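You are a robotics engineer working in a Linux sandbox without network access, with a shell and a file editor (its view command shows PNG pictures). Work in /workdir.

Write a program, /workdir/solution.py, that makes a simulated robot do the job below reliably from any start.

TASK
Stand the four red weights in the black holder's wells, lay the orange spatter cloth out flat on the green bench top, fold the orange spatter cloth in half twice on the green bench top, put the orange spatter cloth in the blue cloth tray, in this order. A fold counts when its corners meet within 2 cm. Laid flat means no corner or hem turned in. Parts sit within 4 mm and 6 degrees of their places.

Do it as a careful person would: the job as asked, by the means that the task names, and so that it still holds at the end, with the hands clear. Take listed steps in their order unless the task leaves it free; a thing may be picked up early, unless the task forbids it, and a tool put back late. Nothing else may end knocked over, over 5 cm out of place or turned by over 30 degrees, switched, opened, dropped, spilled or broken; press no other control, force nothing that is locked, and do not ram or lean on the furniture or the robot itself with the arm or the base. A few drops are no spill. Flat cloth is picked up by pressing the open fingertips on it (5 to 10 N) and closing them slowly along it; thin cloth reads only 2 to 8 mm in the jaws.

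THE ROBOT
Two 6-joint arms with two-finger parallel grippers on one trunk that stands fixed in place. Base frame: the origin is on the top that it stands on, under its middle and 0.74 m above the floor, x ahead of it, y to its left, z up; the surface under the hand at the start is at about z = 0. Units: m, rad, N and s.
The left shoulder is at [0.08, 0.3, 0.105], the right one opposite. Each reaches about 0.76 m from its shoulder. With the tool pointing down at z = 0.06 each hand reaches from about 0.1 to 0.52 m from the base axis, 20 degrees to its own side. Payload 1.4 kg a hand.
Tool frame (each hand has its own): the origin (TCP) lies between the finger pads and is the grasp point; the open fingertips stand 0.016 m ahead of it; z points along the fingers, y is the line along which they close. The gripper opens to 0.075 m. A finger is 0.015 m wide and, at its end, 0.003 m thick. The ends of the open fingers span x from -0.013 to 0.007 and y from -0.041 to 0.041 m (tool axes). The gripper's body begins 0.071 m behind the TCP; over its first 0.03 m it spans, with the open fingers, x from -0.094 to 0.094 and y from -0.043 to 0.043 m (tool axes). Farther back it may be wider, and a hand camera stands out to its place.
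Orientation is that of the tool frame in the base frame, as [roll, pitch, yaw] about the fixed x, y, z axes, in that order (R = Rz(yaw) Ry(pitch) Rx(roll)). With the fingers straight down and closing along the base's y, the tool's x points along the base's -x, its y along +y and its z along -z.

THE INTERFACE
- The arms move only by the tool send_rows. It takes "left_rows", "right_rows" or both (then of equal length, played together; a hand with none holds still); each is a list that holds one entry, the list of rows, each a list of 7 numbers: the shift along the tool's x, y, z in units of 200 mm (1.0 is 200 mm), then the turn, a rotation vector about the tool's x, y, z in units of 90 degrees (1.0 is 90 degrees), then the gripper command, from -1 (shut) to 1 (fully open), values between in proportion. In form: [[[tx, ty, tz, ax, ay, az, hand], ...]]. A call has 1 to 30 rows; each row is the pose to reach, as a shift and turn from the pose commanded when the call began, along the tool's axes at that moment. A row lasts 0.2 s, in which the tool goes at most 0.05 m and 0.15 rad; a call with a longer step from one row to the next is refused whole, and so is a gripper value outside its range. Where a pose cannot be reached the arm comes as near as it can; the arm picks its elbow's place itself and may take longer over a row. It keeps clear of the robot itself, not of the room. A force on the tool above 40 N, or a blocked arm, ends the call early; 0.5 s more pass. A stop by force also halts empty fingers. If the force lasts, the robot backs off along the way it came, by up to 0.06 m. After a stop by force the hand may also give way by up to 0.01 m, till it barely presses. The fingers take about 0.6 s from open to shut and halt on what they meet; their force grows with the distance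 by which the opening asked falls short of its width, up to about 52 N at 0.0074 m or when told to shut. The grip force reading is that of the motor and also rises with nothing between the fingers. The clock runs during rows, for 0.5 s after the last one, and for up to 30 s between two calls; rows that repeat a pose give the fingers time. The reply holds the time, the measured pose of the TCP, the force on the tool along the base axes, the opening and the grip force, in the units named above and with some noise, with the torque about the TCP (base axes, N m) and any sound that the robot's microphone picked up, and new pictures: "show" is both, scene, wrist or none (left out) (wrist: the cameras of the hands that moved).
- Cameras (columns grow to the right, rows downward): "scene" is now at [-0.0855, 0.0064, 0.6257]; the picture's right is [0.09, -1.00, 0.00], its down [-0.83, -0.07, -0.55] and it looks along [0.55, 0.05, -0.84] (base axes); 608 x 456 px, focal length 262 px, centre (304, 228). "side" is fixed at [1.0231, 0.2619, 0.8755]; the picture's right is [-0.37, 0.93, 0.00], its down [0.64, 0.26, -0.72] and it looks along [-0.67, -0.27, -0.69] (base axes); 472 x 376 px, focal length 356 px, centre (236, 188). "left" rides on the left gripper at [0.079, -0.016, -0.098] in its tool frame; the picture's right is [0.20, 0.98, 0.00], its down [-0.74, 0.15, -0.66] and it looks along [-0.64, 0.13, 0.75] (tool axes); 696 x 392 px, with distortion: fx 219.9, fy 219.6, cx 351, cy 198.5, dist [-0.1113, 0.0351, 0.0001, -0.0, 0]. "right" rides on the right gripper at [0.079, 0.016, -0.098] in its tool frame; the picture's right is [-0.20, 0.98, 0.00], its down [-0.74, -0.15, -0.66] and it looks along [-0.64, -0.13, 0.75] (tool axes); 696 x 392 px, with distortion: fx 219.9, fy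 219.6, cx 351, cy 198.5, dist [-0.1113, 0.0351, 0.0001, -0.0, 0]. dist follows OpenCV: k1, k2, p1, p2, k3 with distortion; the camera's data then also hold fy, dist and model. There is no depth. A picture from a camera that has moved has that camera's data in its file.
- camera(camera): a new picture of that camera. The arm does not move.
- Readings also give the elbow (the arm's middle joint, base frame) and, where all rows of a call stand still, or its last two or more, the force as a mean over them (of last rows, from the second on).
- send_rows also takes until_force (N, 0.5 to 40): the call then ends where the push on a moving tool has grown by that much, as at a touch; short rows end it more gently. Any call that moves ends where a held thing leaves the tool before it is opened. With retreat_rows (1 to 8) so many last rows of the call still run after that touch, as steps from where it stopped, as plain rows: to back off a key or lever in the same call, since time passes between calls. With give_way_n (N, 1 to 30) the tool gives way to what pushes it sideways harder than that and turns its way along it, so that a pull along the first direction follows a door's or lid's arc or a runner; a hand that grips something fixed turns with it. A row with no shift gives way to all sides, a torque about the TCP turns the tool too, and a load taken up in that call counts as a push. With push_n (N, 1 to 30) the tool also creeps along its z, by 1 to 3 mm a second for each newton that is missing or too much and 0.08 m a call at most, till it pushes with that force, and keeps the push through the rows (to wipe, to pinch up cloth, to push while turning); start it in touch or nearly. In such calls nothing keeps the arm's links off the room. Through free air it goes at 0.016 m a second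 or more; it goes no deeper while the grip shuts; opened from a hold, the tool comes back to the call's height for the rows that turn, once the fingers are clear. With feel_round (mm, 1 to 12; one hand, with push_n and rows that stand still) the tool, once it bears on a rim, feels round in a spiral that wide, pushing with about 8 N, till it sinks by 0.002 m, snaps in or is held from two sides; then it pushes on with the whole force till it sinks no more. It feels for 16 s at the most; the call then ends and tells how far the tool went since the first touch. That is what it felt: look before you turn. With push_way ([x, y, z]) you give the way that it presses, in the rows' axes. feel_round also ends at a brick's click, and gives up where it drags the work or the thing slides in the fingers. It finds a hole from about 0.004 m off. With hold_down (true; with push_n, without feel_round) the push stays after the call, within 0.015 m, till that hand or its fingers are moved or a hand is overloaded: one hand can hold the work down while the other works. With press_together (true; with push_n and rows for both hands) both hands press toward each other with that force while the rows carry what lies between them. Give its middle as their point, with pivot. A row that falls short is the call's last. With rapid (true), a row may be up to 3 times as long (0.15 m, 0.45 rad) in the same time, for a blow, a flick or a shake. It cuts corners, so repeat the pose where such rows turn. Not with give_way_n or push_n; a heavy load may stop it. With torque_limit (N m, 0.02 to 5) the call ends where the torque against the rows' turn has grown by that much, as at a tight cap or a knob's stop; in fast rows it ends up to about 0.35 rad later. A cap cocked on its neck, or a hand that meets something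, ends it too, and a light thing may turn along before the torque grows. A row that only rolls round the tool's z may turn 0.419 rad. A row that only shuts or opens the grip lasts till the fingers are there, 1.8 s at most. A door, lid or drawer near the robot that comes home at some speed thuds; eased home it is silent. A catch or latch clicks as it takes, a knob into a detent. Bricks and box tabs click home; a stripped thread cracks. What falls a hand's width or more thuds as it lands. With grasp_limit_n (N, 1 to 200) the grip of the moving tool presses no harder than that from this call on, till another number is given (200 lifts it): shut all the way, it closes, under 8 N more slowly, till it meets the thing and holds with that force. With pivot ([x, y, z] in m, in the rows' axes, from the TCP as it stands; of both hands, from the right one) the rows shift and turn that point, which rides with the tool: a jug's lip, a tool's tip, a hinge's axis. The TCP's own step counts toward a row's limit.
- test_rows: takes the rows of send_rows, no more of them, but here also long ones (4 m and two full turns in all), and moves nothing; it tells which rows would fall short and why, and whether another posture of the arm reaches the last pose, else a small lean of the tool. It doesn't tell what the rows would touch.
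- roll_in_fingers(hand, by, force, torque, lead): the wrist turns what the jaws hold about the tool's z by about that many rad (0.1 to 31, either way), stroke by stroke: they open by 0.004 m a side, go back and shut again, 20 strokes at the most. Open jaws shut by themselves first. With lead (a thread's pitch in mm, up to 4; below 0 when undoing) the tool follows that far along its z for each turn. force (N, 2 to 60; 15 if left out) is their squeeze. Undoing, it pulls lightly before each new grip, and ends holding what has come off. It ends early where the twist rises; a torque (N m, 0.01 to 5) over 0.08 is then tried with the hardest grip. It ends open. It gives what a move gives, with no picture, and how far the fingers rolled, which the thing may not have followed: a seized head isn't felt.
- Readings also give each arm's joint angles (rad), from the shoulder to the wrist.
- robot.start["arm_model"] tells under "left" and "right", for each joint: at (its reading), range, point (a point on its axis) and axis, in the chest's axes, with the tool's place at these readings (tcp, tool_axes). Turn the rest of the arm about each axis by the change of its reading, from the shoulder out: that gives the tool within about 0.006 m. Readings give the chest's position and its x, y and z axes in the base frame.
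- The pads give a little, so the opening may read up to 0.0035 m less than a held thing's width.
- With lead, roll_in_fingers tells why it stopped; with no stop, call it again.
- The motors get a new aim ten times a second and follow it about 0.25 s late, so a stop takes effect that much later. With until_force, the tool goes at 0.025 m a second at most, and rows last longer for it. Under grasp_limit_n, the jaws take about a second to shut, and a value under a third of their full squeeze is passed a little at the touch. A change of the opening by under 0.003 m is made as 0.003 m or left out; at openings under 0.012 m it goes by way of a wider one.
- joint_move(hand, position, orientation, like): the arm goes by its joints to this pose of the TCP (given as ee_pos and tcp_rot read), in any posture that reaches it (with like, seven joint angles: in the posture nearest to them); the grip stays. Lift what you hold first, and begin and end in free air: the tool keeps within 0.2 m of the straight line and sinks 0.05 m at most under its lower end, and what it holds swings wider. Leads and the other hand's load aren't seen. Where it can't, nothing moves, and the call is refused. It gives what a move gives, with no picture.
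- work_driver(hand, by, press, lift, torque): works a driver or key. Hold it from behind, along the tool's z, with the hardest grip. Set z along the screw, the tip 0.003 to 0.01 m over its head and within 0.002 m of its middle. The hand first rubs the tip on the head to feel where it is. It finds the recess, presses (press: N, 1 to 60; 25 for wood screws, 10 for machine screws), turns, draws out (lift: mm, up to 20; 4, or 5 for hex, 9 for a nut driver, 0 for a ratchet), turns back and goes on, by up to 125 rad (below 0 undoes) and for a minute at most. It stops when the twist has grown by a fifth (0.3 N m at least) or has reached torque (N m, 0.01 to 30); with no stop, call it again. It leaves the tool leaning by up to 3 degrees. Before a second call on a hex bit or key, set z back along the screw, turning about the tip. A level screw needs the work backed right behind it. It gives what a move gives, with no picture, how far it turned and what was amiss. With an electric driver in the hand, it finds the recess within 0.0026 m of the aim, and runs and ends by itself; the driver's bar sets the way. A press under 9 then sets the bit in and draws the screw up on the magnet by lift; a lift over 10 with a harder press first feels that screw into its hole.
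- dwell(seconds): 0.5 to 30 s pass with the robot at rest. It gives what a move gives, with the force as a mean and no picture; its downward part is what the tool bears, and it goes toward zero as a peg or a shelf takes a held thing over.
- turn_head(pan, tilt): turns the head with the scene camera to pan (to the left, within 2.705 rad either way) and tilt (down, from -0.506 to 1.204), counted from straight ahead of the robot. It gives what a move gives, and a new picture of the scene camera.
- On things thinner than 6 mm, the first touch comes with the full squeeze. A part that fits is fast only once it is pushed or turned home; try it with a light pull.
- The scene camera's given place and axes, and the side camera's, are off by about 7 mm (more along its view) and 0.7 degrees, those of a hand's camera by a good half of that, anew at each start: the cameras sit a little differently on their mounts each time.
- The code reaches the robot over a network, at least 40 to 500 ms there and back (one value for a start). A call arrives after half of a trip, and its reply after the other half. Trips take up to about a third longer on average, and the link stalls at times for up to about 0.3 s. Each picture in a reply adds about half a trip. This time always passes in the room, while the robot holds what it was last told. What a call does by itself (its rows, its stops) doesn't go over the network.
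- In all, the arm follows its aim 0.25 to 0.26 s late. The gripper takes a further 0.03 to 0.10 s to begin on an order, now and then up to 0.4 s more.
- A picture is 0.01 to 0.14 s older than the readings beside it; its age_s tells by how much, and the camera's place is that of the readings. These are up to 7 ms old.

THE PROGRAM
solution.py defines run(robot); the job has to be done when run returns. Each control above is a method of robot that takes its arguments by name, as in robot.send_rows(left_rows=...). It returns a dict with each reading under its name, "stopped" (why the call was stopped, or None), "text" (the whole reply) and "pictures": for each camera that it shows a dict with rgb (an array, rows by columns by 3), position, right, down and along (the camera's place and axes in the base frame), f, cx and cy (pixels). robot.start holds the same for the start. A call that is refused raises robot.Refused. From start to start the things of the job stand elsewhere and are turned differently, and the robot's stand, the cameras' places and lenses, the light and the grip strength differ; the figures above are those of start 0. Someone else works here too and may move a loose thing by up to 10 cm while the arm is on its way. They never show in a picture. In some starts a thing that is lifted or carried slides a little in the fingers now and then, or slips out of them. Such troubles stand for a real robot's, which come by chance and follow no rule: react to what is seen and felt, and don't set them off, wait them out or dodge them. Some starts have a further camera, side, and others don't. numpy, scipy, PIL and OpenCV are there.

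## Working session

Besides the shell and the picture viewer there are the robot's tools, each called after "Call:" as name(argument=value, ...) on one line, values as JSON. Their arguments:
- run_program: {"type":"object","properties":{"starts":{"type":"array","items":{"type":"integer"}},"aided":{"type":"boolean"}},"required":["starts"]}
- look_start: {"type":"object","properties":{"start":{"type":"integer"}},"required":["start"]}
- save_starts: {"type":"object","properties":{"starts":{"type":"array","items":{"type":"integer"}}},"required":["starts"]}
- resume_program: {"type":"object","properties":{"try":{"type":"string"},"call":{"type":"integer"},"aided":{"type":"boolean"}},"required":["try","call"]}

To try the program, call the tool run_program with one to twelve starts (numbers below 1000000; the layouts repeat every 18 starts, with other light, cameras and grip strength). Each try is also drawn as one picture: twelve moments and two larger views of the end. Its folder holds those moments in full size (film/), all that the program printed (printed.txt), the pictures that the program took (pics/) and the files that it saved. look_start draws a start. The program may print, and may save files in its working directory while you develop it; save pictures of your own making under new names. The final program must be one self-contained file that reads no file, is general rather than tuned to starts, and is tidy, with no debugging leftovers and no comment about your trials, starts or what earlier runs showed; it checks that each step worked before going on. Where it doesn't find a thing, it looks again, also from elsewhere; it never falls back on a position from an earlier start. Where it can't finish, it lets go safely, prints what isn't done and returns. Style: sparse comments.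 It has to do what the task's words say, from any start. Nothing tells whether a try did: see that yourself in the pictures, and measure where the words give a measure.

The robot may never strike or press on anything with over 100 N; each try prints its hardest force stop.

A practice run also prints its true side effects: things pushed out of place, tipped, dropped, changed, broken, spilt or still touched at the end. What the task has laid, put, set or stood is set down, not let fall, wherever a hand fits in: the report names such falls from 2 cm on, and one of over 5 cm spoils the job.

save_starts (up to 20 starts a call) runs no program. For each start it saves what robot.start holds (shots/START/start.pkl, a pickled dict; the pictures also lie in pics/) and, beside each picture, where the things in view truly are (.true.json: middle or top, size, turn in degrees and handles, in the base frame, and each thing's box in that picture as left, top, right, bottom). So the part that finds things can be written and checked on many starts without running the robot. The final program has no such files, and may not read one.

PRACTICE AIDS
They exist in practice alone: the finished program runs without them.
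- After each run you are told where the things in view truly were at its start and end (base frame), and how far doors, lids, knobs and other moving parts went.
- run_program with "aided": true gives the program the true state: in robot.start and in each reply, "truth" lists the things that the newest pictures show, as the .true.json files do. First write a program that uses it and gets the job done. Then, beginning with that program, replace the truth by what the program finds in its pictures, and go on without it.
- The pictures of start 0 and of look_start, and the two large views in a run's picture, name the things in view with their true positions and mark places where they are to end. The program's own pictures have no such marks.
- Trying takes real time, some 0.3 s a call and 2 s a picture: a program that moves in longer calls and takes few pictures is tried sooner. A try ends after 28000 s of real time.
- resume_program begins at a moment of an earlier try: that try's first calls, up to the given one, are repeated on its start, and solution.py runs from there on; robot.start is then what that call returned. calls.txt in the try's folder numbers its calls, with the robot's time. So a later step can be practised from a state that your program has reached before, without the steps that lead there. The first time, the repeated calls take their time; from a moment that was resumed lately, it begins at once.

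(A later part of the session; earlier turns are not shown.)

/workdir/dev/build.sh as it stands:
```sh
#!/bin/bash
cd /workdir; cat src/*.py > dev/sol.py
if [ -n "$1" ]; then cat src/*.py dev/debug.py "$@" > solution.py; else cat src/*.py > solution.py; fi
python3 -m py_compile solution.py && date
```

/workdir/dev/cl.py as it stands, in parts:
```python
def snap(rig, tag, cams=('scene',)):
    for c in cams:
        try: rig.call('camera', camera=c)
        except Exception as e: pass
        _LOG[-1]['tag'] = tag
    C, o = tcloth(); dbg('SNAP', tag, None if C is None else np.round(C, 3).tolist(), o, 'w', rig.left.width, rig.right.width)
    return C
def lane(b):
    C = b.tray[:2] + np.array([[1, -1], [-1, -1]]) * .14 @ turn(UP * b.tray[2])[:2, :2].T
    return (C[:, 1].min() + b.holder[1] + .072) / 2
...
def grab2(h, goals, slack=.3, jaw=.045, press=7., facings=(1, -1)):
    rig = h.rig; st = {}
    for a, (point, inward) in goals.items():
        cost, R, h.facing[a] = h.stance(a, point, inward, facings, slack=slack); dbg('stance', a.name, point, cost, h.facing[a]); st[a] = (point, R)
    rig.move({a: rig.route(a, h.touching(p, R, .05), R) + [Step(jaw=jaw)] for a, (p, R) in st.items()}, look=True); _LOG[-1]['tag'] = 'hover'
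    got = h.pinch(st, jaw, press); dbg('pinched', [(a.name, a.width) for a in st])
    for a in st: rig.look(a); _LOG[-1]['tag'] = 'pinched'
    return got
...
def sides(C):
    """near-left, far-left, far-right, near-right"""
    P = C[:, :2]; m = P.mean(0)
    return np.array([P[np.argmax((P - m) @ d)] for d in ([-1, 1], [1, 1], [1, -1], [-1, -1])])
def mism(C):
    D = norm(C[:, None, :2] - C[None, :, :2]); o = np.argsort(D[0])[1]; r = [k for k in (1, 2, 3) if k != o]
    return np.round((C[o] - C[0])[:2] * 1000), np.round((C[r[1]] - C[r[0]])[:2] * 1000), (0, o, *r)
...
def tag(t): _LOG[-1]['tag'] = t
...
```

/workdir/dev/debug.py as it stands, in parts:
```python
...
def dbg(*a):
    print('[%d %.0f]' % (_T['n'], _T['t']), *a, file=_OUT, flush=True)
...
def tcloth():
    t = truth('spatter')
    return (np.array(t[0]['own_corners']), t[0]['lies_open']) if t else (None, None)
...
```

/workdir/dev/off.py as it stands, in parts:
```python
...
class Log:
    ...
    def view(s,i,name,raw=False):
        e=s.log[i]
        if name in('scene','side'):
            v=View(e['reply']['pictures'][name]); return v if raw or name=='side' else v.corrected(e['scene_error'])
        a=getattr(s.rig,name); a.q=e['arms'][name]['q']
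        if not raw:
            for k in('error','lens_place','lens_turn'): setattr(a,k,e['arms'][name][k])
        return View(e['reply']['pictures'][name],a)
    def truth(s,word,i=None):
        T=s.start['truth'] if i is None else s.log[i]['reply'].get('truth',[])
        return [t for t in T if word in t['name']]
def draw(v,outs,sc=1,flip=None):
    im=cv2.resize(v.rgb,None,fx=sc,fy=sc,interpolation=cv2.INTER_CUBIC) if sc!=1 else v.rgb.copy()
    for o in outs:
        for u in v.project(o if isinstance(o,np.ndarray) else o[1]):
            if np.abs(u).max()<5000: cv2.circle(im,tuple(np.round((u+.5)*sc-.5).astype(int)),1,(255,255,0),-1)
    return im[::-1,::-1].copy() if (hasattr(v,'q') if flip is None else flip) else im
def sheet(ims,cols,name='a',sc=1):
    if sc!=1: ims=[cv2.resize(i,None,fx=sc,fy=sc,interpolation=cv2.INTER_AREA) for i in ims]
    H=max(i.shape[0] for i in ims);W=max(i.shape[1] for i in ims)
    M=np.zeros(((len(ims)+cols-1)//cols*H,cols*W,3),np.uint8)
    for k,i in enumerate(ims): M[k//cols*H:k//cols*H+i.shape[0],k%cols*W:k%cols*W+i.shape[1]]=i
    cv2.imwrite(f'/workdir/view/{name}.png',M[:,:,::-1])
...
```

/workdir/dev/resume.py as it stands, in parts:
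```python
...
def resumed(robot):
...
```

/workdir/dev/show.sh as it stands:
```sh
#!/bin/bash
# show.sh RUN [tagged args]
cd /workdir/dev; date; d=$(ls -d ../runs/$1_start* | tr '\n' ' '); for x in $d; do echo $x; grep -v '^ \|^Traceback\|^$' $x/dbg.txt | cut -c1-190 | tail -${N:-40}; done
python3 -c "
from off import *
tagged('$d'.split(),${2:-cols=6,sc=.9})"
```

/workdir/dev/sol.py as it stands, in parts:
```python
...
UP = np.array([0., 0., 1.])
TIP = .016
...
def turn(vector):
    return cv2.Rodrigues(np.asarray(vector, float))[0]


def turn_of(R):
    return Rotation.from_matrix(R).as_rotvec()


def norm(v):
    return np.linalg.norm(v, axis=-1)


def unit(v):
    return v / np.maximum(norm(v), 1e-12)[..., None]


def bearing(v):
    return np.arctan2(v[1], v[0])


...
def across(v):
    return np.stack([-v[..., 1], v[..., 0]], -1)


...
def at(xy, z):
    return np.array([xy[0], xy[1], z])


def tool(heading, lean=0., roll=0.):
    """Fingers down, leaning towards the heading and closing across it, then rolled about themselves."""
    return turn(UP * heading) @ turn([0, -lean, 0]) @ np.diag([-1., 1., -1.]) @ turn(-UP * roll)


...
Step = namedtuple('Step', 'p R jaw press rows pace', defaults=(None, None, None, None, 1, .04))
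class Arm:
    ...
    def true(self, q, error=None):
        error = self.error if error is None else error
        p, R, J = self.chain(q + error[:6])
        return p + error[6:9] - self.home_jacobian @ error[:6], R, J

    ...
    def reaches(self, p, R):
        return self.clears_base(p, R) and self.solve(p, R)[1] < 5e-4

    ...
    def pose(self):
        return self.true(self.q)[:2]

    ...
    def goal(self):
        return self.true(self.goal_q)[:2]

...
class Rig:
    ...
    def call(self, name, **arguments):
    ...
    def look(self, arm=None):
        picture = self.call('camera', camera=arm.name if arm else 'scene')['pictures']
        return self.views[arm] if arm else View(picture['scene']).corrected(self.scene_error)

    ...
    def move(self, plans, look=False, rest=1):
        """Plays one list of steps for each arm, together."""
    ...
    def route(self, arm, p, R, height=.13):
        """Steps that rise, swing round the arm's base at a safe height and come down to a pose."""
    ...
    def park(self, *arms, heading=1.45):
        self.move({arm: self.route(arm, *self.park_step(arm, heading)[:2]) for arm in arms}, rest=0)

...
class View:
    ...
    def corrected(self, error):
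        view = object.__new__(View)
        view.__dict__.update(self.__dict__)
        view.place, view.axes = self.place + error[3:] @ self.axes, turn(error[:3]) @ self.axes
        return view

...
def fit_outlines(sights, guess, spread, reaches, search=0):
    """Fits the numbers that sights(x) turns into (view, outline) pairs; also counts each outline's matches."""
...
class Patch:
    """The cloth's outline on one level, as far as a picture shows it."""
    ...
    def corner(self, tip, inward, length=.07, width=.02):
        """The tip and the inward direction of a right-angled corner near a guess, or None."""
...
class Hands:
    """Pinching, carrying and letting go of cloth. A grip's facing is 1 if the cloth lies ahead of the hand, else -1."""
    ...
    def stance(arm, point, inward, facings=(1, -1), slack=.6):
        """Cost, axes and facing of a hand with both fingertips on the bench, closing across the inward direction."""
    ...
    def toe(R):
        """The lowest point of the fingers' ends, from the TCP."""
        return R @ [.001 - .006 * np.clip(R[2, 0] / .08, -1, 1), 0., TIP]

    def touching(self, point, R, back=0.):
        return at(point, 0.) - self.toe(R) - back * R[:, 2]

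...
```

View /workdir/view/a.png

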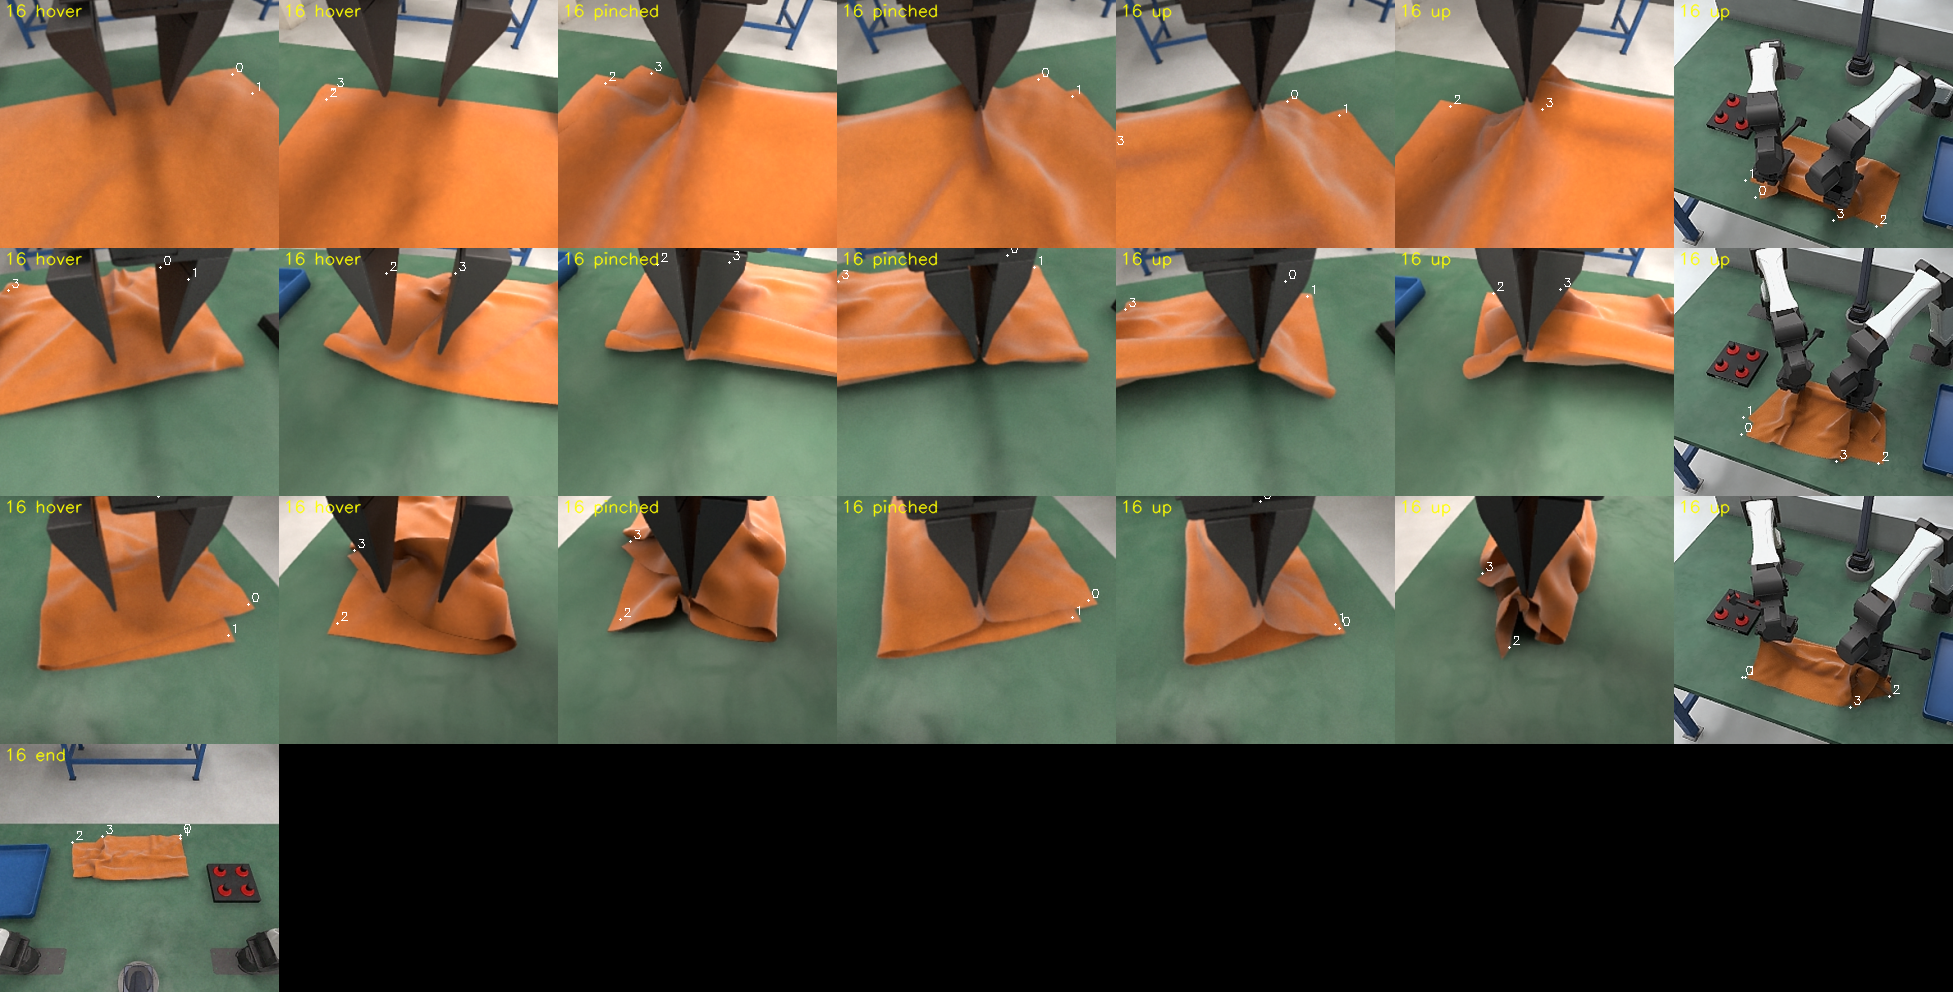

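```bash
cd /workdir && cat > dev/e_c7.py <<'E'
@guarded
def run(robot):
    rig, b = resumed(robot); h = Hands(rig); A, B = rig.arms
    X = np.array([1., 0]); Y = np.array([0, 1.])
    def test(goals, press, jaw=.04):
        grab2(h, goals, slack=0., jaw=jaw, press=press)
        st = {a: a.goal for a in goals}
        snap(rig, 'p', ('side',))
        rig.move({a: [Step(p + .04 * UP, pace=.02)] for a, (p, R) in st.items()}, look=True); tag('up')
        snap(rig, 'up', ('side',))
        rig.move({a: [Step(h.touching(goals[a][0], R), pace=.012), Step(press=press, rows=2), Step(jaw=jaw, rows=8), Step(press=0.), Step(p + .03 * UP)] for a, (p, R) in st.items()})
    test({A: (np.array([.42, .215]), -Y), B: (np.array([.42, -.15]), Y)}, 8., .074)
    rig.park(B); snap(rig, 'end', ('side',))
    test({A: (np.array([.475, .04]), -X)}, 8., .074)
    rig.park(*rig.arms); snap(rig, 'end', ('scene',))
E
python3 dev/resume.py 019_start16 191 dev/cl.py dev/e_c7.py
```

```text
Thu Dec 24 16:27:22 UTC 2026
```

Call:
resume_program(try="019_start16", call=191, aided=true)

```text
start 16: the program ran to its end; ended at 491 s after 26 calls; force stops 0; side effects: none; picture: runs/021_start16/film.png
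truly, at the start (base frame, m): red cloth weight middle [0.436, -0.221, 0.023], turned 67.0 degrees; red cloth weight middle [0.447, -0.362, 0.023], turned 47.0 degrees; red cloth weight middle [0.516, -0.195, 0.023], turned -90.0 degrees; red cloth weight middle [0.505, -0.441, 0.023], turned 49.0 degrees; orange spatter cloth middle [0.265, 0.1, 0.022], its own corners [[0.245, -0.031, 0.001], [0.344, 0.072, 0.002], [0.155, 0.233, 0.001], [0.251, -0.006, 0.033]], 19% lying open; green bench top top [0.235, 0.05, 0.0], turned 90.0 degrees; cloth tray top [0.318, 0.458, 0.004], turned 92.0 degrees; blue cloth tray middle [0.318, 0.458, 0.015], turned 92.0 degrees
truly, at the end (base frame, m): red cloth weight middle [0.272, -0.274, 0.028], turned 73.0 degrees; red cloth weight middle [0.273, -0.346, 0.028], turned 44.0 degrees; red cloth weight middle [0.346, -0.273, 0.028], turned -97.0 degrees; red cloth weight middle [0.345, -0.347, 0.028], turned 57.0 degrees; orange spatter cloth middle [0.417, 0.033, 0.009], its own corners [[0.543, -0.1, 0.001], [0.488, -0.136, 0.001], [0.515, 0.203, 0.004], [0.542, 0.18, 0.002]], 38% lying open; green bench top top [0.235, 0.05, 0.0], turned 90.0 degrees; cloth tray top [0.318, 0.458, 0.004], turned 92.0 degrees; blue cloth tray middle [0.318, 0.458, 0.015], turned 92.0 degrees
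```

```bash
cd /workdir && dev/show.sh 021 "cols=5,sc=1"
```

```text
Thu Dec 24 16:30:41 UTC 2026
../runs/021_start16
[192 0] stance left [0.42  0.215] 0.0770267761493266 1
[192 0] stance right [ 0.42 -0.15] 0.06154756289395291 1
[197 451] pinched [('left', 0.0101), ('right', 0.0038)]
[200 451] SNAP p [[0.501, -0.168, 0.001], [0.483, -0.169, 0.001], [0.467, 0.244, 0.001], [0.482, 0.244, 0.002]] 0.38 w 0.0101 0.0038
[202 452] SNAP up [[0.478, -0.167, 0.001], [0.452, -0.169, 0.001], [0.432, 0.244, 0.01], [0.456, 0.241, 0.003]] 0.24 w 0.0101 0.0038
[206 466] SNAP end [[0.501, -0.141, 0.001], [0.448, -0.157, 0.001], [0.451, 0.241, 0.001], [0.485, 0.233, 0.002]] 0.33 w 0.0742 0.0738
[206 466] stance left [0.475 0.04 ] 0.1352518241228166 -1
[210 478] pinched [('left', 0.0024)]
[212 478] SNAP p [[0.544, -0.11, 0.001], [0.487, -0.138, 0.001], [0.509, 0.196, 0.002], [0.538, 0.183, 0.002]] 0.37 w 0.0024 0.0738
[214 480] SNAP up [[0.551, -0.089, 0.001], [0.493, -0.127, 0.001], [0.524, 0.177, 0.004], [0.549, 0.151, 0.002]] 0.37 w 0.0024 0.0738
[217 491] SNAP end [[0.543, -0.1, 0.001], [0.488, -0.136, 0.001], [0.515, 0.203, 0.004], [0.542, 0.18, 0.002]] 0.38 w 0.0735 0.0738
[217 491] real 147
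```

View /workdir/view/a.png

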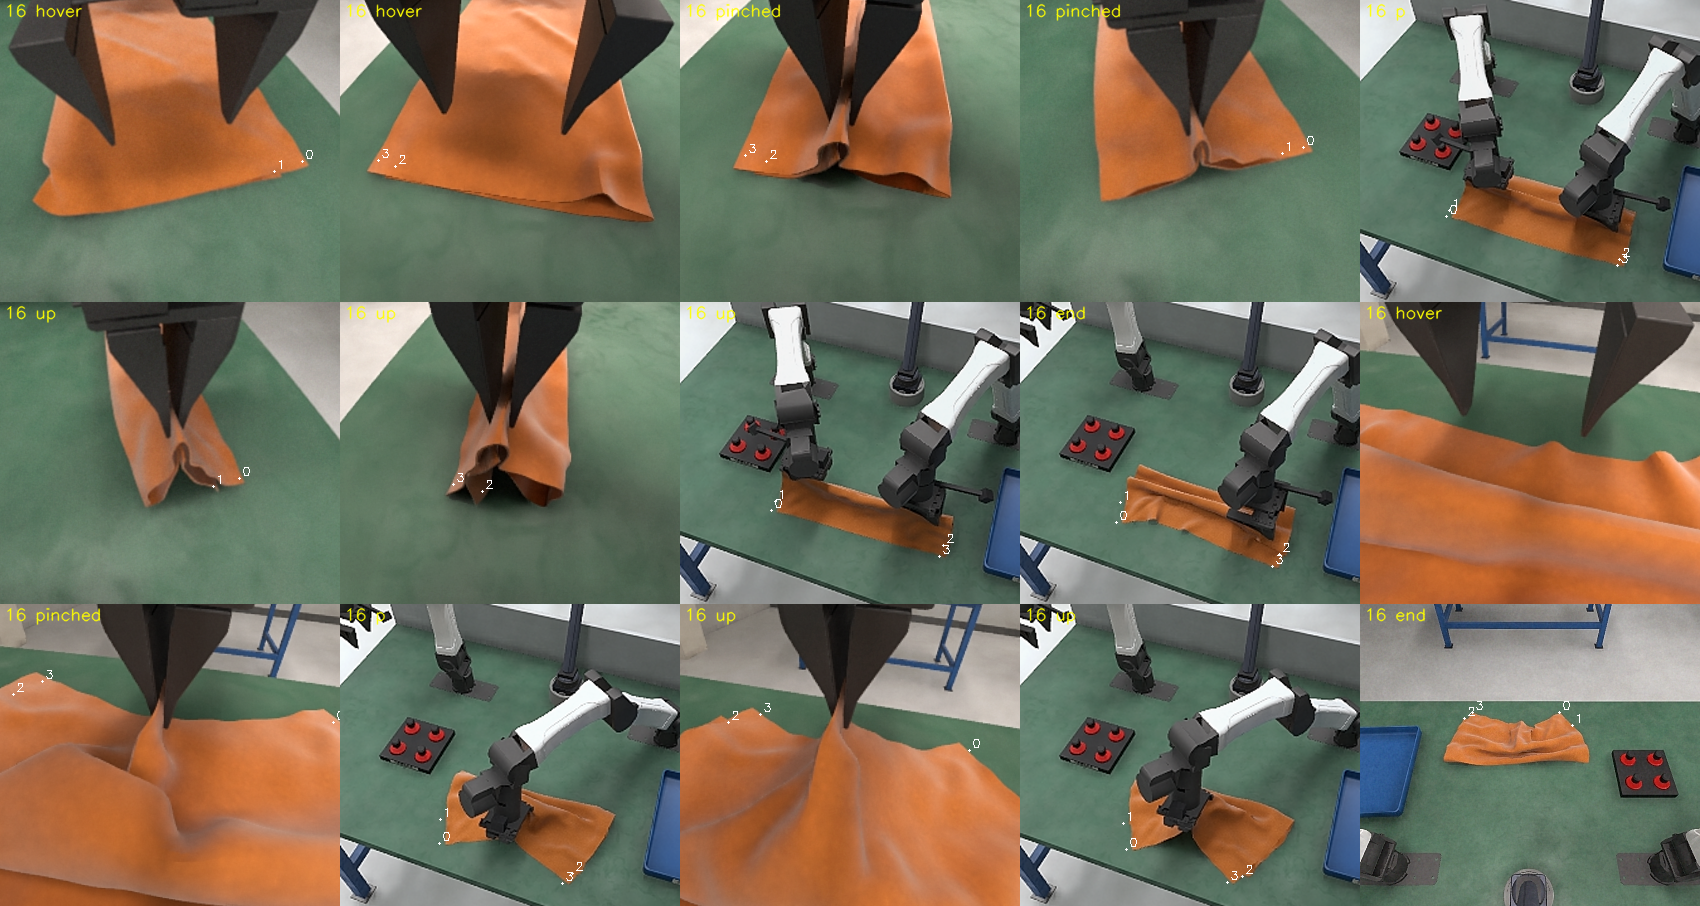

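```bash
cd /workdir && cat > dev/e_c8.py <<'E'
@guarded
def run(robot):
    rig, b = resumed(robot); h = Hands(rig); A, B = rig.arms
    Y = np.array([0, 1.]); st = {}
    for a, p in ((A, np.array([.43, .215])), (B, np.array([.43, -.147]))):
        st[a] = p, h.stance(a, p, -a.side * Y, (1,), slack=0.)[1]
    rig.move({a: rig.route(a, h.touching(p, R, .05), R) + [Step(jaw=.074)] for a, (p, R) in st.items()})
    def C():
        rig.look(A); return tcloth()[0][:, 0] * 1000
    for press, rows in ((8., 2), (14., 7), (4., 7), (8., 20), (22., 7)):
        rig.move({a: [Step(h.touching(p, R, .015), R), Step(h.touching(p, R), pace=.008), Step(press=press, rows=2)] for a, (p, R) in st.items()}, rest=2)
        c0 = C(); f = [a.force[2] for a in st]; x0 = [a.pose[0][0] for a in st]
        try: rig.move({a: [Step(jaw=.03, rows=rows)] for a in st}, rest=2)
        except Stopped: pass
        c1 = C(); tag('c%d' % press); x1 = [a.pose[0][0] for a in st]; w = [a.width for a in st]
        try: rig.move({a: [Step(jaw=.074, rows=rows)] for a in st}, rest=2)
        except Stopped: pass
        c2 = C(); tag('o')
        dbg(press, rows, 'close Rt Rb Lb Lt', c1 - c0, 'open', c2 - c1, np.round(f, 1), np.round((np.array(x1) - x0) * 1000, 1), w)
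        rig.move({a: [Step(press=0.), Step(h.touching(p, R, .015))] for a, (p, R) in st.items()})
E
python3 dev/resume.py 019_start16 191 dev/cl.py dev/e_c8.py
```

```text
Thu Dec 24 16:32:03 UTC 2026
```

Call:
resume_program(try="019_start16", call=191, aided=true)

```text
start 16: the program ran to its end; ended at 537 s after 38 calls; force stops 0; side effects: none; picture: runs/022_start16/film.png
truly, at the start (base frame, m): red cloth weight middle [0.436, -0.221, 0.023], turned 67.0 degrees; red cloth weight middle [0.447, -0.362, 0.023], turned 47.0 degrees; red cloth weight middle [0.516, -0.195, 0.023], turned -90.0 degrees; red cloth weight middle [0.505, -0.441, 0.023], turned 49.0 degrees; orange spatter cloth middle [0.265, 0.1, 0.022], its own corners [[0.245, -0.031, 0.001], [0.344, 0.072, 0.002], [0.155, 0.233, 0.001], [0.251, -0.006, 0.033]], 19% lying open; green bench top top [0.235, 0.05, 0.0], turned 90.0 degrees; cloth tray top [0.318, 0.458, 0.004], turned 92.0 degrees; blue cloth tray middle [0.318, 0.458, 0.015], turned 92.0 degrees
truly, at the end (base frame, m): red cloth weight middle [0.272, -0.274, 0.028], turned 73.0 degrees; red cloth weight middle [0.273, -0.346, 0.028], turned 44.0 degrees; red cloth weight middle [0.346, -0.273, 0.028], turned -97.0 degrees; red cloth weight middle [0.345, -0.347, 0.028], turned 57.0 degrees; orange spatter cloth middle [0.414, 0.032, 0.007], its own corners [[0.509, -0.166, 0.001], [0.481, -0.172, 0.001], [0.481, 0.237, 0.001], [0.496, 0.235, 0.003]], 39% lying open; green bench top top [0.235, 0.05, 0.0], turned 90.0 degrees; cloth tray top [0.318, 0.458, 0.004], turned 92.0 degrees; blue cloth tray middle [0.318, 0.458, 0.015], turned 92.0 degrees
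```

```bash
cd /workdir && dev/show.sh 022 "cols=5,sc=.9"
```

```text
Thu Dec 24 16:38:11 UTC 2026
../runs/022_start16
[200 451] 8.0 2 close Rt Rb Lb Lt [-24. -22. -22. -22.] open [24. 23. 23. 24.] [15.5 13.2] [-0.  -0.4] [0.029, 0.029]
[207 460] 14.0 7 close Rt Rb Lb Lt [-27. -27. -25. -26.] open [22. 22. 18. 18.] [19.  18.7] [-3.2 -3.7] [0.0283, 0.0287]
[214 470] 4.0 7 close Rt Rb Lb Lt [-28. -27. -25. -25.] open [23. 21. 17. 18.] [11.1 10.4] [-1.3 -2.5] [0.0283, 0.0287]
[221 517] 8.0 20 close Rt Rb Lb Lt [-27. -24. -23. -23.] open [21. 17. 14. 14.] [12.4 12.1] [-1.  -1.1] [0.0283, 0.029]
[225 523] STOPPED stopped in row 3 (left hand): the held thing left the tool; the commanded pose is now the measured one
[228 536] 22.0 7 close Rt Rb Lb Lt [-11. -10. -10. -10.] open [10.  9.  9.  9.] [25.8 25. ] [1.4 0.5] [0.0532, 0.0542]
[229 537] real 316
```

View /workdir/view/a.png

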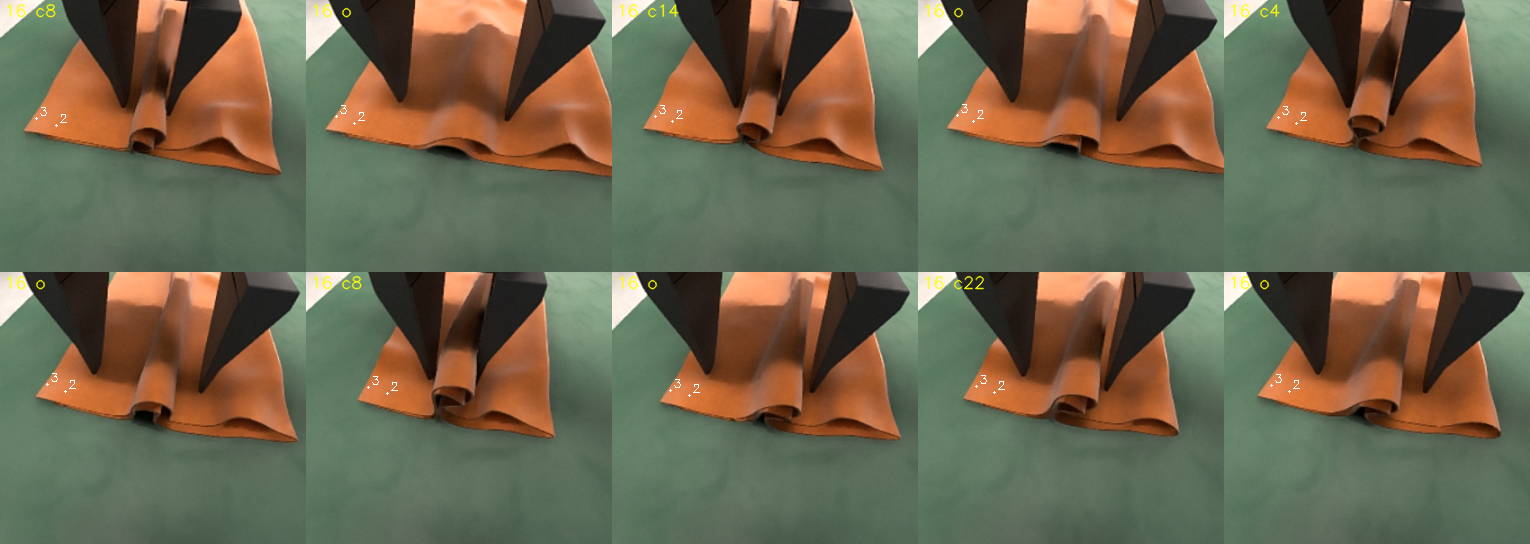

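```bash
cd /workdir/dev && cat > t_hover.py <<'E'
from off import *
L=Log('../runs/019_start16'); ims=[]
for i,e in enumerate(L.log):
    if e.get('tag') in('hover',):
        C=np.array(L.truth('spatter',i)[0]['own_corners'])
        for n in e['reply']['pictures']:
            v=L.view(i,n); P=Patch(v,.002,.002)
            m=C[:,:2].mean(0); out=[]
            for c in C:
                r=P.corner(c[:2],unit(m-c[:2]),length=.12,width=.03); out.append(None if r is None else np.round((r[0]-c[:2])*1000,1))
            print(n,'hand',v.hand[0],out)
            # pnp on edges
            def sights(x):
                pts=[];tan=[]
                Q=C if np.cross(C[1]-C[0],C[2]-C[1])[2]>0 else C[::-1]
                for k in range(4):
                    a,b=Q[k],Q[(k+1)%4]; s=np.linspace(.03,.97,40)[:,None]; pts.append(a+s*(b-a)); tan.append(np.tile(unit(b-a),(40,1)))
                p=np.vstack(pts); p[:,2]=.002
                return [(v.corrected(x),('orange',p,np.vstack(tan)))]
            x,c=fit_outlines(sights,np.zeros(6),np.r_[[.03]*3,[.015]*3],(14,8,4,2))
            w=v.corrected(x); loc=v.axes@(v.hand[0]+TIP*v.hand[1][:,2]-v.place); tip=w.place+loc@w.axes
            print(x,c,'tip error',(tip-(v.hand[0]+TIP*v.hand[1][:,2]))*1000,'rot',np.degrees(turn_of(w.axes.T@v.axes)))
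            ims.append(draw(w,[sights(np.zeros(6))[0][1]]))
for i,e in enumerate(L.log[:10]):
    T=L.truth('spatter',i); print(e['n'],e.get('tag'),np.array(T[0]['own_corners'])[:,0] if T else None, [L.rig.arms[k].true(e['arms'][n]['q'],e['arms'][n]['error'])[0] for k,n in enumerate(('left','right'))])
sheet(ims,2,sc=1.3)
E
python3 t_hover.py
```

```text
right hand [ 0.382  -0.1504  0.0615] [array([-15.9,  -1.6]), array([ 0.5, -0.8]), None, None]
[-0.0415  0.0129  0.0148  0.0035  0.0107  0.0066] [29] tip error [ 0.155   7.5303 -1.1949] rot [-2.5541 -0.5993  0.162 ]
left hand [0.3876 0.2179 0.064 ] [None, None, array([18.8,  6.6]), array([-3.6, 10.2])]
[-0.0277 -0.0113 -0.0133 -0.0028  0.0135  0.0055] [39] tip error [  1.077  -10.6624   2.4252] rot [ 1.7528 -0.655  -0.1519]
161 None [0.592 0.179 0.18  0.596] [array([0.0905, 0.5759, 0.1379]), array([ 0.0922, -0.5794,  0.1383])]
162 flat [0.592 0.179 0.18  0.596] [array([0.0905, 0.5759, 0.1379]), array([ 0.0922, -0.5794,  0.1383])]
163 None [0.592 0.179 0.18  0.596] [array([0.3833, 0.2586, 0.1279]), array([ 0.385 , -0.1967,  0.13  ])]
164 hover [0.592 0.179 0.18  0.596] [array([0.3876, 0.2179, 0.064 ]), array([ 0.382 , -0.1504,  0.0615])]
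165 None [0.592 0.179 0.18  0.596] [array([0.3831, 0.2187, 0.0176]), array([ 0.3793, -0.1509,  0.0182])]
166 None [0.581 0.198 0.207 0.572] [array([0.3836, 0.2189, 0.0175]), array([ 0.3794, -0.1516,  0.0179])]
167 None [0.582 0.206 0.209 0.572] [array([0.3876, 0.2186, 0.0436]), array([ 0.3838, -0.1501,  0.043 ])]
168 pinched [0.582 0.206 0.209 0.572] [array([0.3876, 0.2186, 0.0436]), array([ 0.3838, -0.1501,  0.043 ])]
169 pinched [0.582 0.206 0.209 0.572] [array([0.3876, 0.2186, 0.0436]), array([ 0.3838, -0.1501,  0.043 ])]
170 None [0.549 0.262 0.257 0.535] [array([0.391 , 0.2256, 0.1166]), array([ 0.3897, -0.155 ,  0.119 ])]
```

View /workdir/view/a.png

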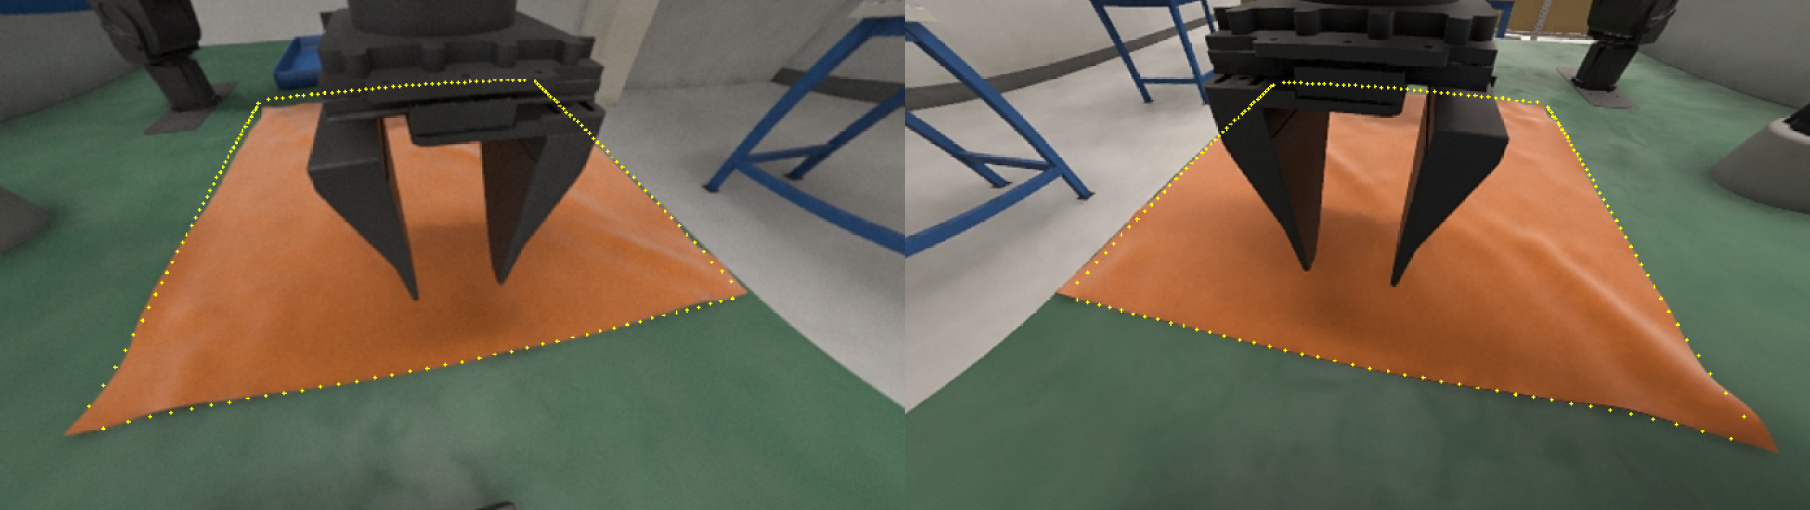

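```bash
cd /workdir && cat dev/e_map.py; python3 -c "
import pickle;s=pickle.load(open('shots/0/start.pkl','rb'));print(s['arm_model']['left']['range'])
"; grep -l test_rows dev/*.py; head -c 1500 runs/003_start0/printed.txt
```

```text
import re
@guarded
def run(robot):
    rig, b = resumed(robot); A, B = rig.arms
    def test(poses):
        kw = {}
        for a, P in poses.items():
            p, R = a.aim
            kw[a.name + '_rows'] = [[[*(R.T @ (q - p) / .2).tolist(), *(turn_of(R.T @ Q) / (np.pi / 2)).tolist(), 0.] for q, Q in P]]
        try: return rig.call('test_rows', **kw)['text']
        except robot.Refused as e: return 'REFUSED ' + str(e)
    rig.move({a: rig.route(a, np.array([.3, a.side * .18, .1]), tool(-a.side * .8)) for a in rig.arms})
    ds = np.arange(.32, .03, -.01)
    for x, ang in ((.3, 0), (.3, .6), (.3, -1.)):
      e = towards(np.pi / 2 + ang)
      for yaw in (0, .4, .8, 1.2, 1.57):
        for lean in (0, .3, .6, .9):
            P = {a: [(at([x, 0] + a.side * d / 2 * e, .016), turn(UP * ang) @ turn([-a.side * lean, 0, 0]) @ tool(-a.side * yaw)) for d in ds] for a in rig.arms}
            t = test(P); m = re.findall(r'\(row (\d+): ([^;]*)', t)
            dbg('MAP', ang, yaw, lean, [('%.2f' % ds[int(k) - 1], w[8:]) for k, w in m], t[:60] if not m else '')
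[[-2.58309, 3.01942], [-1.53589, 2.05949], [0.0, 0.0], [0.03491, 3.05433], [-1.53589, 1.53589], [0.03491, 3.10669], [-2.05949, 2.05949]]
dev/debug.py
dev/e_map.py
 left t 2.1 goal [0.25 0.45 0.17] err [3.3 2.3 0.8] rot [0.4 0.3 1. ] F [2.4, 1.3, 1.4] w 0.075 None
t: 2.1
left_ee_pos: [0.2533, 0.4523, 0.1708]
left_tcp_rot: [3.133, 0.199, -2.525]
left_contact_force: [2.4, 1.3, 1.4]
left_wrist_torque: [-0.01, -0.04, 0.09]
left_width: 0.075
left_grip_force: 0.0
left_joint angles: [-0.66, -0.099, 0.0, 1.723, 1.319, 1.571, -0.042]
left_elbow: [0.055, 0.2959, 0.3681]
right_ee_pos: [0.3979, -0.2935, 0.1214]
right_tcp_rot: [3.128, -0.021, 3.136]
right_contact_force: [-1.0, 0.1, -0.9]
right_wrist_torque: [0.0, 0.02, 0.03]
right_width: 0.075
right_grip_force: 0.1
right_joint angles: [0.01, 0.452, 0.0, 1.288, 1.422, 1.555, 0.014]
right_elbow: [0.1948, -0.2992, 0.343]
left joints allow a turn about the tool's z of: [2.094, -2.269]
chest position: [-0.0001, 0.0002, 0.1052]
chest axes: [[1.0, 0.0, 0.0], [0.0, 1.0, 0.0], [0.0, 0.0, 1.0]]
head pan, tilt: [0.086, 0.99]
 left t 3.2 goal [0.25 0.45 0.17] err [0.8 0.8 0.3] rot [ 0.2  0.2 -0.3] F [3.0, 1.2, 2.6] w 0.075 None
 right t 5.0 goal [ 0.28 -0.38  0.15] err [ 5.7  2.9 -0.5] rot [ 0.3 -0.5 -1.4] F [2.9, -0.8, 2.4] w 0.075 None
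 right t 6.1 goal [ 0.28 -0.38  0.15] err [ 1.5 -0.6 -1.6] rot [0.4 0.  0.7] F [3.1, -1.4, 2.6] w 0.075 None
dict_keys(['stopped', 'text', 'taken', 'truth', 'pictures']) taken
 right t 8.1 goal [ 0.3  -0.38  0.07] err [-10.8  -1.3   8. ] rot [0.4 0.9 1.1] F [0.6, -1.5, 0.6] w 0.075 None
 right t 9.1 goal [ 0.3  -0.38  0.07] err [ 3.6 -1.9  0.3] rot [-0.5 -1.2  0.4] F [0.4, -1.0
```

```bash
cd /workdir && cat >> dev/cl.py <<'E'
def held(u, facing, lean, tilt=0., trail=None):
    R = tool(bearing(u * facing), lean * facing)
    return R if not tilt else turn(tilt * at(-across(trail), 0)) @ R
def settle(h, st, jaw, press, tries=3, tol=.0015):
    rig = h.rig; aim = {a: p.copy() for a, (p, R) in st.items()}; todo = list(st)
    for k in range(tries):
        rig.move({a: [Step(h.touching(aim[a], st[a][1]) + .012 * UP, st[a][1], jaw, 0.), Step(h.touching(aim[a], st[a][1]), pace=.006), Step(press=press, rows=2)] for a in todo}, rest=1)
        for a in list(todo):
            p, R = a.pose; miss = st[a][0] - (p + h.toe(R))[:2]; dbg('touch', a.name, miss * 1000, 'z', (p + h.toe(R))[2], 'roll', np.degrees(R[2, 1]))
            if abs(miss @ R[:2, 1]) < tol and norm(miss) < .004 or k == tries - 1: todo.remove(a)
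            else: aim[a] += miss
        if not todo: break
    return {a: (aim[a], st[a][1]) for a in st}
def dbgC(rig, a, t):
    rig.look(a); tag(t); dbg(t, np.round(tcloth()[0] * 1000).astype(int).tolist(), rig.left.width, rig.right.width)
def shut(h, st, press, rows=4):
    rig = h.rig
    try: rig.move({a: [Step(jaw=0., rows=rows)] for a in st}, rest=2)
    except Stopped:
        rig.move({a: [Step(h.touching(p, R), R, 0., press), Step(rows=3)] for a, (p, R) in st.items()}, rest=0)
    dbgC(rig, list(st)[0], 'shut')
    rig.move({a: [Step(press=0.), Step(h.touching(p, R) + .025 * UP, pace=.012)] for a, (p, R) in st.items()}, rest=0, look=True); tag('pinched')
    dbg('pinched', [(a.name, a.width) for a in st])
def pair_step(h, centre, u, span, tilt, pace=.03):
    """u: from the left hand to the right hand"""
    out = {}
    for a in h.rig.arms:
        p = centre - at(a.side * span / 2 * u, 0); inward = a.side * u
        opts = sorted(((abs(t - tilt) + abs(l - h.lean[a]), t, l) for t in np.arange(0, 1.5, .1) for l in h.lean[a] + np.arange(0, .8, .1) if t > tilt - .25))
        for c, t, l in opts:
            R = held(inward, h.facing[a], l, t, across(u))
            if a.reaches(p, R): break
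        else: dbg('NOREACH', a.name, p); R = held(inward, h.facing[a], h.lean[a], tilt, across(u))
        if c > .06: dbg('pair', a.name, p, 'tilt %.1f lean %.1f' % (t, l))
        out[a] = Step(p, R, press=0., pace=pace)
    return out
def pair_go(h, *steps, **k):
    h.rig.move({a: [s[a] for s in steps] for a in h.rig.arms}, **k)
def lay_over_edge(h, y, span, x0, far=.595, tilt=.5):
    rig = h.rig; u = np.array([0, -1.])
    S = lambda x, z, t, pace=.03: pair_step(h, np.array([x, y, z]), u, span, t, pace)
    pair_go(h, S(.52, .27, .5), S(far + .035, .25, .7), S(far + .04, .13, .7), rest=2); snap(rig, 'beyond', ('side',))
    pair_go(h, S(far - .025, .05, .7, .02), S(.48, .035, .6, .02), S(x0 + .05, .025, tilt, .02), S(x0 + .02, .02, tilt, .01), look=True); tag('laid')
    snap(rig, 'laid', ('side',))
    rig.move({a: [Step(jaw=.014), Step(a.goal[0] + [-.03, 0, .008], pace=.008), Step(a.goal[0] + [-.03, 0, .05])] for a in rig.arms}, look=True); tag('put')
E
cat > dev/e_c9.py <<'E'
import re
@guarded
def run(robot):
    rig, b = resumed(robot); h = Hands(rig); A, B = rig.arms; mid = lane(b); dbg('mid', mid)
    C = snap(rig, 'flat'); Q = sides(C); l, r = (Q[0] + Q[1]) / 2, (Q[2] + Q[3]) / 2; e = unit(r - l); D = .018
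    h.facing = {A: 1, B: 1}; h.lean = {A: 0., B: 0.}
    st = {A: (l + D * e, held(e, 1, 0.)), B: (r - D * e, held(-e, 1, 0.))}
    rig.move({a: rig.route(a, h.touching(p, R, .05), R) + [Step(jaw=.04)] for a, (p, R) in st.items()}, look=True); tag('hover')
    st = settle(h, st, .04, 10.); shut(h, st, 10.)
    span = norm(r - l) - 2 * D + .012; y = (l[1] + r[1]) / 2
    pair_go(h, pair_step(h, np.array([.39, y, .12]), e, span, 0., .02), pair_step(h, np.array([.42, y, .27]), e, span, .3))
    lay_over_edge(h, y, span, .235)
    rig.park(*rig.arms); C = snap(rig, 'fold1', ('scene', 'side')); dbg(mism(C))
    def test(poses):
        kw = {}
        for a, P in poses.items():
            p, R = a.aim
            kw[a.name + '_rows'] = [[[*(R.T @ (q - p) / .2).tolist(), *(turn_of(R.T @ Q) / (np.pi / 2)).tolist(), 0.] for q, Q in P]]
        try: return rig.call('test_rows', **kw)['text']
        except robot.Refused as e: return 'REFUSED ' + str(e)
    rig.move({A: rig.route(A, np.array([.42, .08, .13]), tool(0, .1)), B: rig.route(B, np.array([.2, -.1, .13]), tool(0, .5))})
    ds = np.arange(.24, .1, -.01); X = np.array([1., 0]); Y = np.array([0, 1.])
    def show(t, *k):
        m = re.findall(r'\(row (\d+): ([^;]*)', t); dbg('MAP', *k, [('%.2f' % ds[int(k) - 1], w[8:50]) for k, w in m], t[:40] if not m else '')
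    for fl in (0, .2, .4):
        for nl in (.4, .6, .8, 1.):
            show(test({A: [(at([.42, .04], .016), tool(0, fl)) for d in ds], B: [(at([.42 - d, .04], .016), tool(0, nl)) for d in ds]}), fl, nl)
    rig.move({A: [Step(np.array([.42, .2, .13]), held(-Y, -1, .3, .5, X))], B: [Step(np.array([.35, -.1, .13]), held(Y, 1, .5, .5, X))]})
    for fl in (0, .2, .4):
        for nl in (.2, .5, .8):
            show(test({A: [(at([.45, .15], .05), held(-Y, -1, fl, .5, X)) for d in ds], B: [(at([.45, .15 - d], .05), held(Y, 1, nl, .5, X)) for d in ds]}), 'end', fl, nl)
E
python3 dev/resume.py 016_start16 160 dev/cl.py dev/e_c9.py
```

```text
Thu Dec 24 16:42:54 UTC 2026
```

Call:
resume_program(try="016_start16", call=160, aided=true)

```text
start 16: the program ran to its end; ended at 444 s after 43 calls; force stops 0; side effects: none; picture: runs/023_start16/film.png
truly, at the start (base frame, m): red cloth weight middle [0.436, -0.221, 0.023], turned 67.0 degrees; red cloth weight middle [0.447, -0.362, 0.023], turned 47.0 degrees; red cloth weight middle [0.516, -0.195, 0.023], turned -90.0 degrees; red cloth weight middle [0.505, -0.441, 0.023], turned 49.0 degrees; orange spatter cloth middle [0.265, 0.1, 0.022], its own corners [[0.245, -0.031, 0.001], [0.344, 0.072, 0.002], [0.155, 0.233, 0.001], [0.251, -0.006, 0.033]], 19% lying open; green bench top top [0.235, 0.05, 0.0], turned 90.0 degrees; cloth tray top [0.318, 0.458, 0.004], turned 92.0 degrees; blue cloth tray middle [0.318, 0.458, 0.015], turned 92.0 degrees
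truly, at the end (base frame, m): red cloth weight middle [0.272, -0.274, 0.028], turned 73.0 degrees; red cloth weight middle [0.273, -0.346, 0.028], turned 44.0 degrees; red cloth weight middle [0.346, -0.273, 0.028], turned -97.0 degrees; red cloth weight middle [0.345, -0.347, 0.028], turned 57.0 degrees; orange spatter cloth middle [0.348, 0.028, 0.002], its own corners [[0.445, -0.18, 0.002], [0.442, -0.176, 0.001], [0.447, 0.234, 0.002], [0.447, 0.235, 0.003]], 50% lying open; green bench top top [0.235, 0.05, 0.0], turned 90.0 degrees; cloth tray top [0.318, 0.458, 0.004], turned 92.0 degrees; blue cloth tray middle [0.318, 0.458, 0.015], turned 92.0 degrees
```

```bash
cd /workdir && N=60 dev/show.sh 023 "cols=5,sc=1"
```

```text
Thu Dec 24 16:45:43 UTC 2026
../runs/023_start16
[161 0] mid 0.03672539213484282
[162 0] SNAP flat [[0.592, -0.172, 0.001], [0.179, -0.169, 0.005], [0.18, 0.241, 0.002], [0.596, 0.237, 0.002]] 0.98 w 0.0749 0.0749
[165 396] touch left [4.6419 0.9262] z 0.0013198828248333766 roll -0.8765477038872682
[165 396] touch right [8.0637 0.7423] z 0.001920730636048338 roll 1.5581143961469341
[166 398] touch left [-1.1781  1.5574] z 0.0013409985460028258 roll -0.5843458163703004
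[166 398] touch right [-1.8854 -1.4372] z 0.0017557024757153712 roll 1.1776600913934345
[167 400] touch right [-2.1265 -0.5269] z 0.0017088736110122162 roll 0.9496551298418295
[169 407] shut [[577, -173, 1], [218, -178, 5], [195, 236, 1], [576, 242, 2]] 0.0018 0.0024
[170 409] pinched [('left', 0.0018), ('right', 0.0021)]
[170 409] pair left [0.4212 0.227  0.27  ] tilt 0.5 lean 0.0
[170 409] pair right [ 0.4188 -0.1585  0.27  ] tilt 0.5 lean 0.0
[171 412] pair left [0.52  0.227 0.27 ] tilt 0.5 lean 0.1
[171 412] pair right [ 0.52   -0.1585  0.27  ] tilt 0.6 lean 0.0
[171 412] pair left [0.63  0.227 0.25 ] tilt 0.8 lean 0.0
[171 412] pair right [ 0.63   -0.1585  0.25  ] tilt 0.8 lean 0.0
[173 415] SNAP beyond [[0.605, -0.169, -0.067], [0.592, -0.165, -0.056], [0.634, 0.233, -0.087], [0.662, 0.235, -0.081]] 0.1 w 0.0018 0.0021
[175 421] SNAP laid [[0.444, -0.178, 0.002], [0.442, -0.174, 0.001], [0.45, 0.236, 0.001], [0.45, 0.237, 0.003]] 0.48 w 0.0018 0.0021
[180 432] SNAP fold1 [[0.445, -0.18, 0.002], [0.442, -0.176, 0.001], [0.447, 0.234, 0.002], [0.447, 0.235, 0.003]] 0.5 w 0.014 0.014
[180 432] (array([-3.,  4.]), array([0., 1.]), (0, np.int64(1), 2, 3))
[182 438] MAP 0 0.4 [] every row is in reach
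[183 438] MAP 0 0.6 [] every row is in reach
[184 438] MAP 0 0.8 [('0.24', "would meet the robot's body")] 
[185 438] MAP 0 1.0 [('0.24', "would meet the robot's body")] 
[186 438] MAP 0.2 0.4 [] every row is in reach
[187 438] MAP 0.2 0.6 [] every row is in reach
[188 438] MAP 0.2 0.8 [('0.24', "would meet the robot's body")] 
[189 438] MAP 0.2 1.0 [('0.24', "would meet the robot's body")] 
[190 438] MAP 0.4 0.4 [('0.12', 'would meet the other arm')] 
[191 438] MAP 0.4 0.6 [] every row is in reach
[192 438] MAP 0.4 0.8 [('0.24', "would meet the robot's body")] 
[193 438] MAP 0.4 1.0 [('0.24', "would meet the robot's body")] 
[195 443] MAP end 0 0.2 [] every row is in reach
[196 443] MAP end 0 0.5 [] every row is in reach
[197 443] MAP end 0 0.8 [] every row is in reach
[198 443] MAP end 0.2 0.2 [] every row is in reach
[199 443] MAP end 0.2 0.5 [] every row is in reach
[200 443] MAP end 0.2 0.8 [] every row is in reach
[201 443] MAP end 0.4 0.2 [] every row is in reach
[202 443] MAP end 0.4 0.5 [] every row is in reach
[203 443] MAP end 0.4 0.8 [] every row is in reach
[203 443] real 119
```

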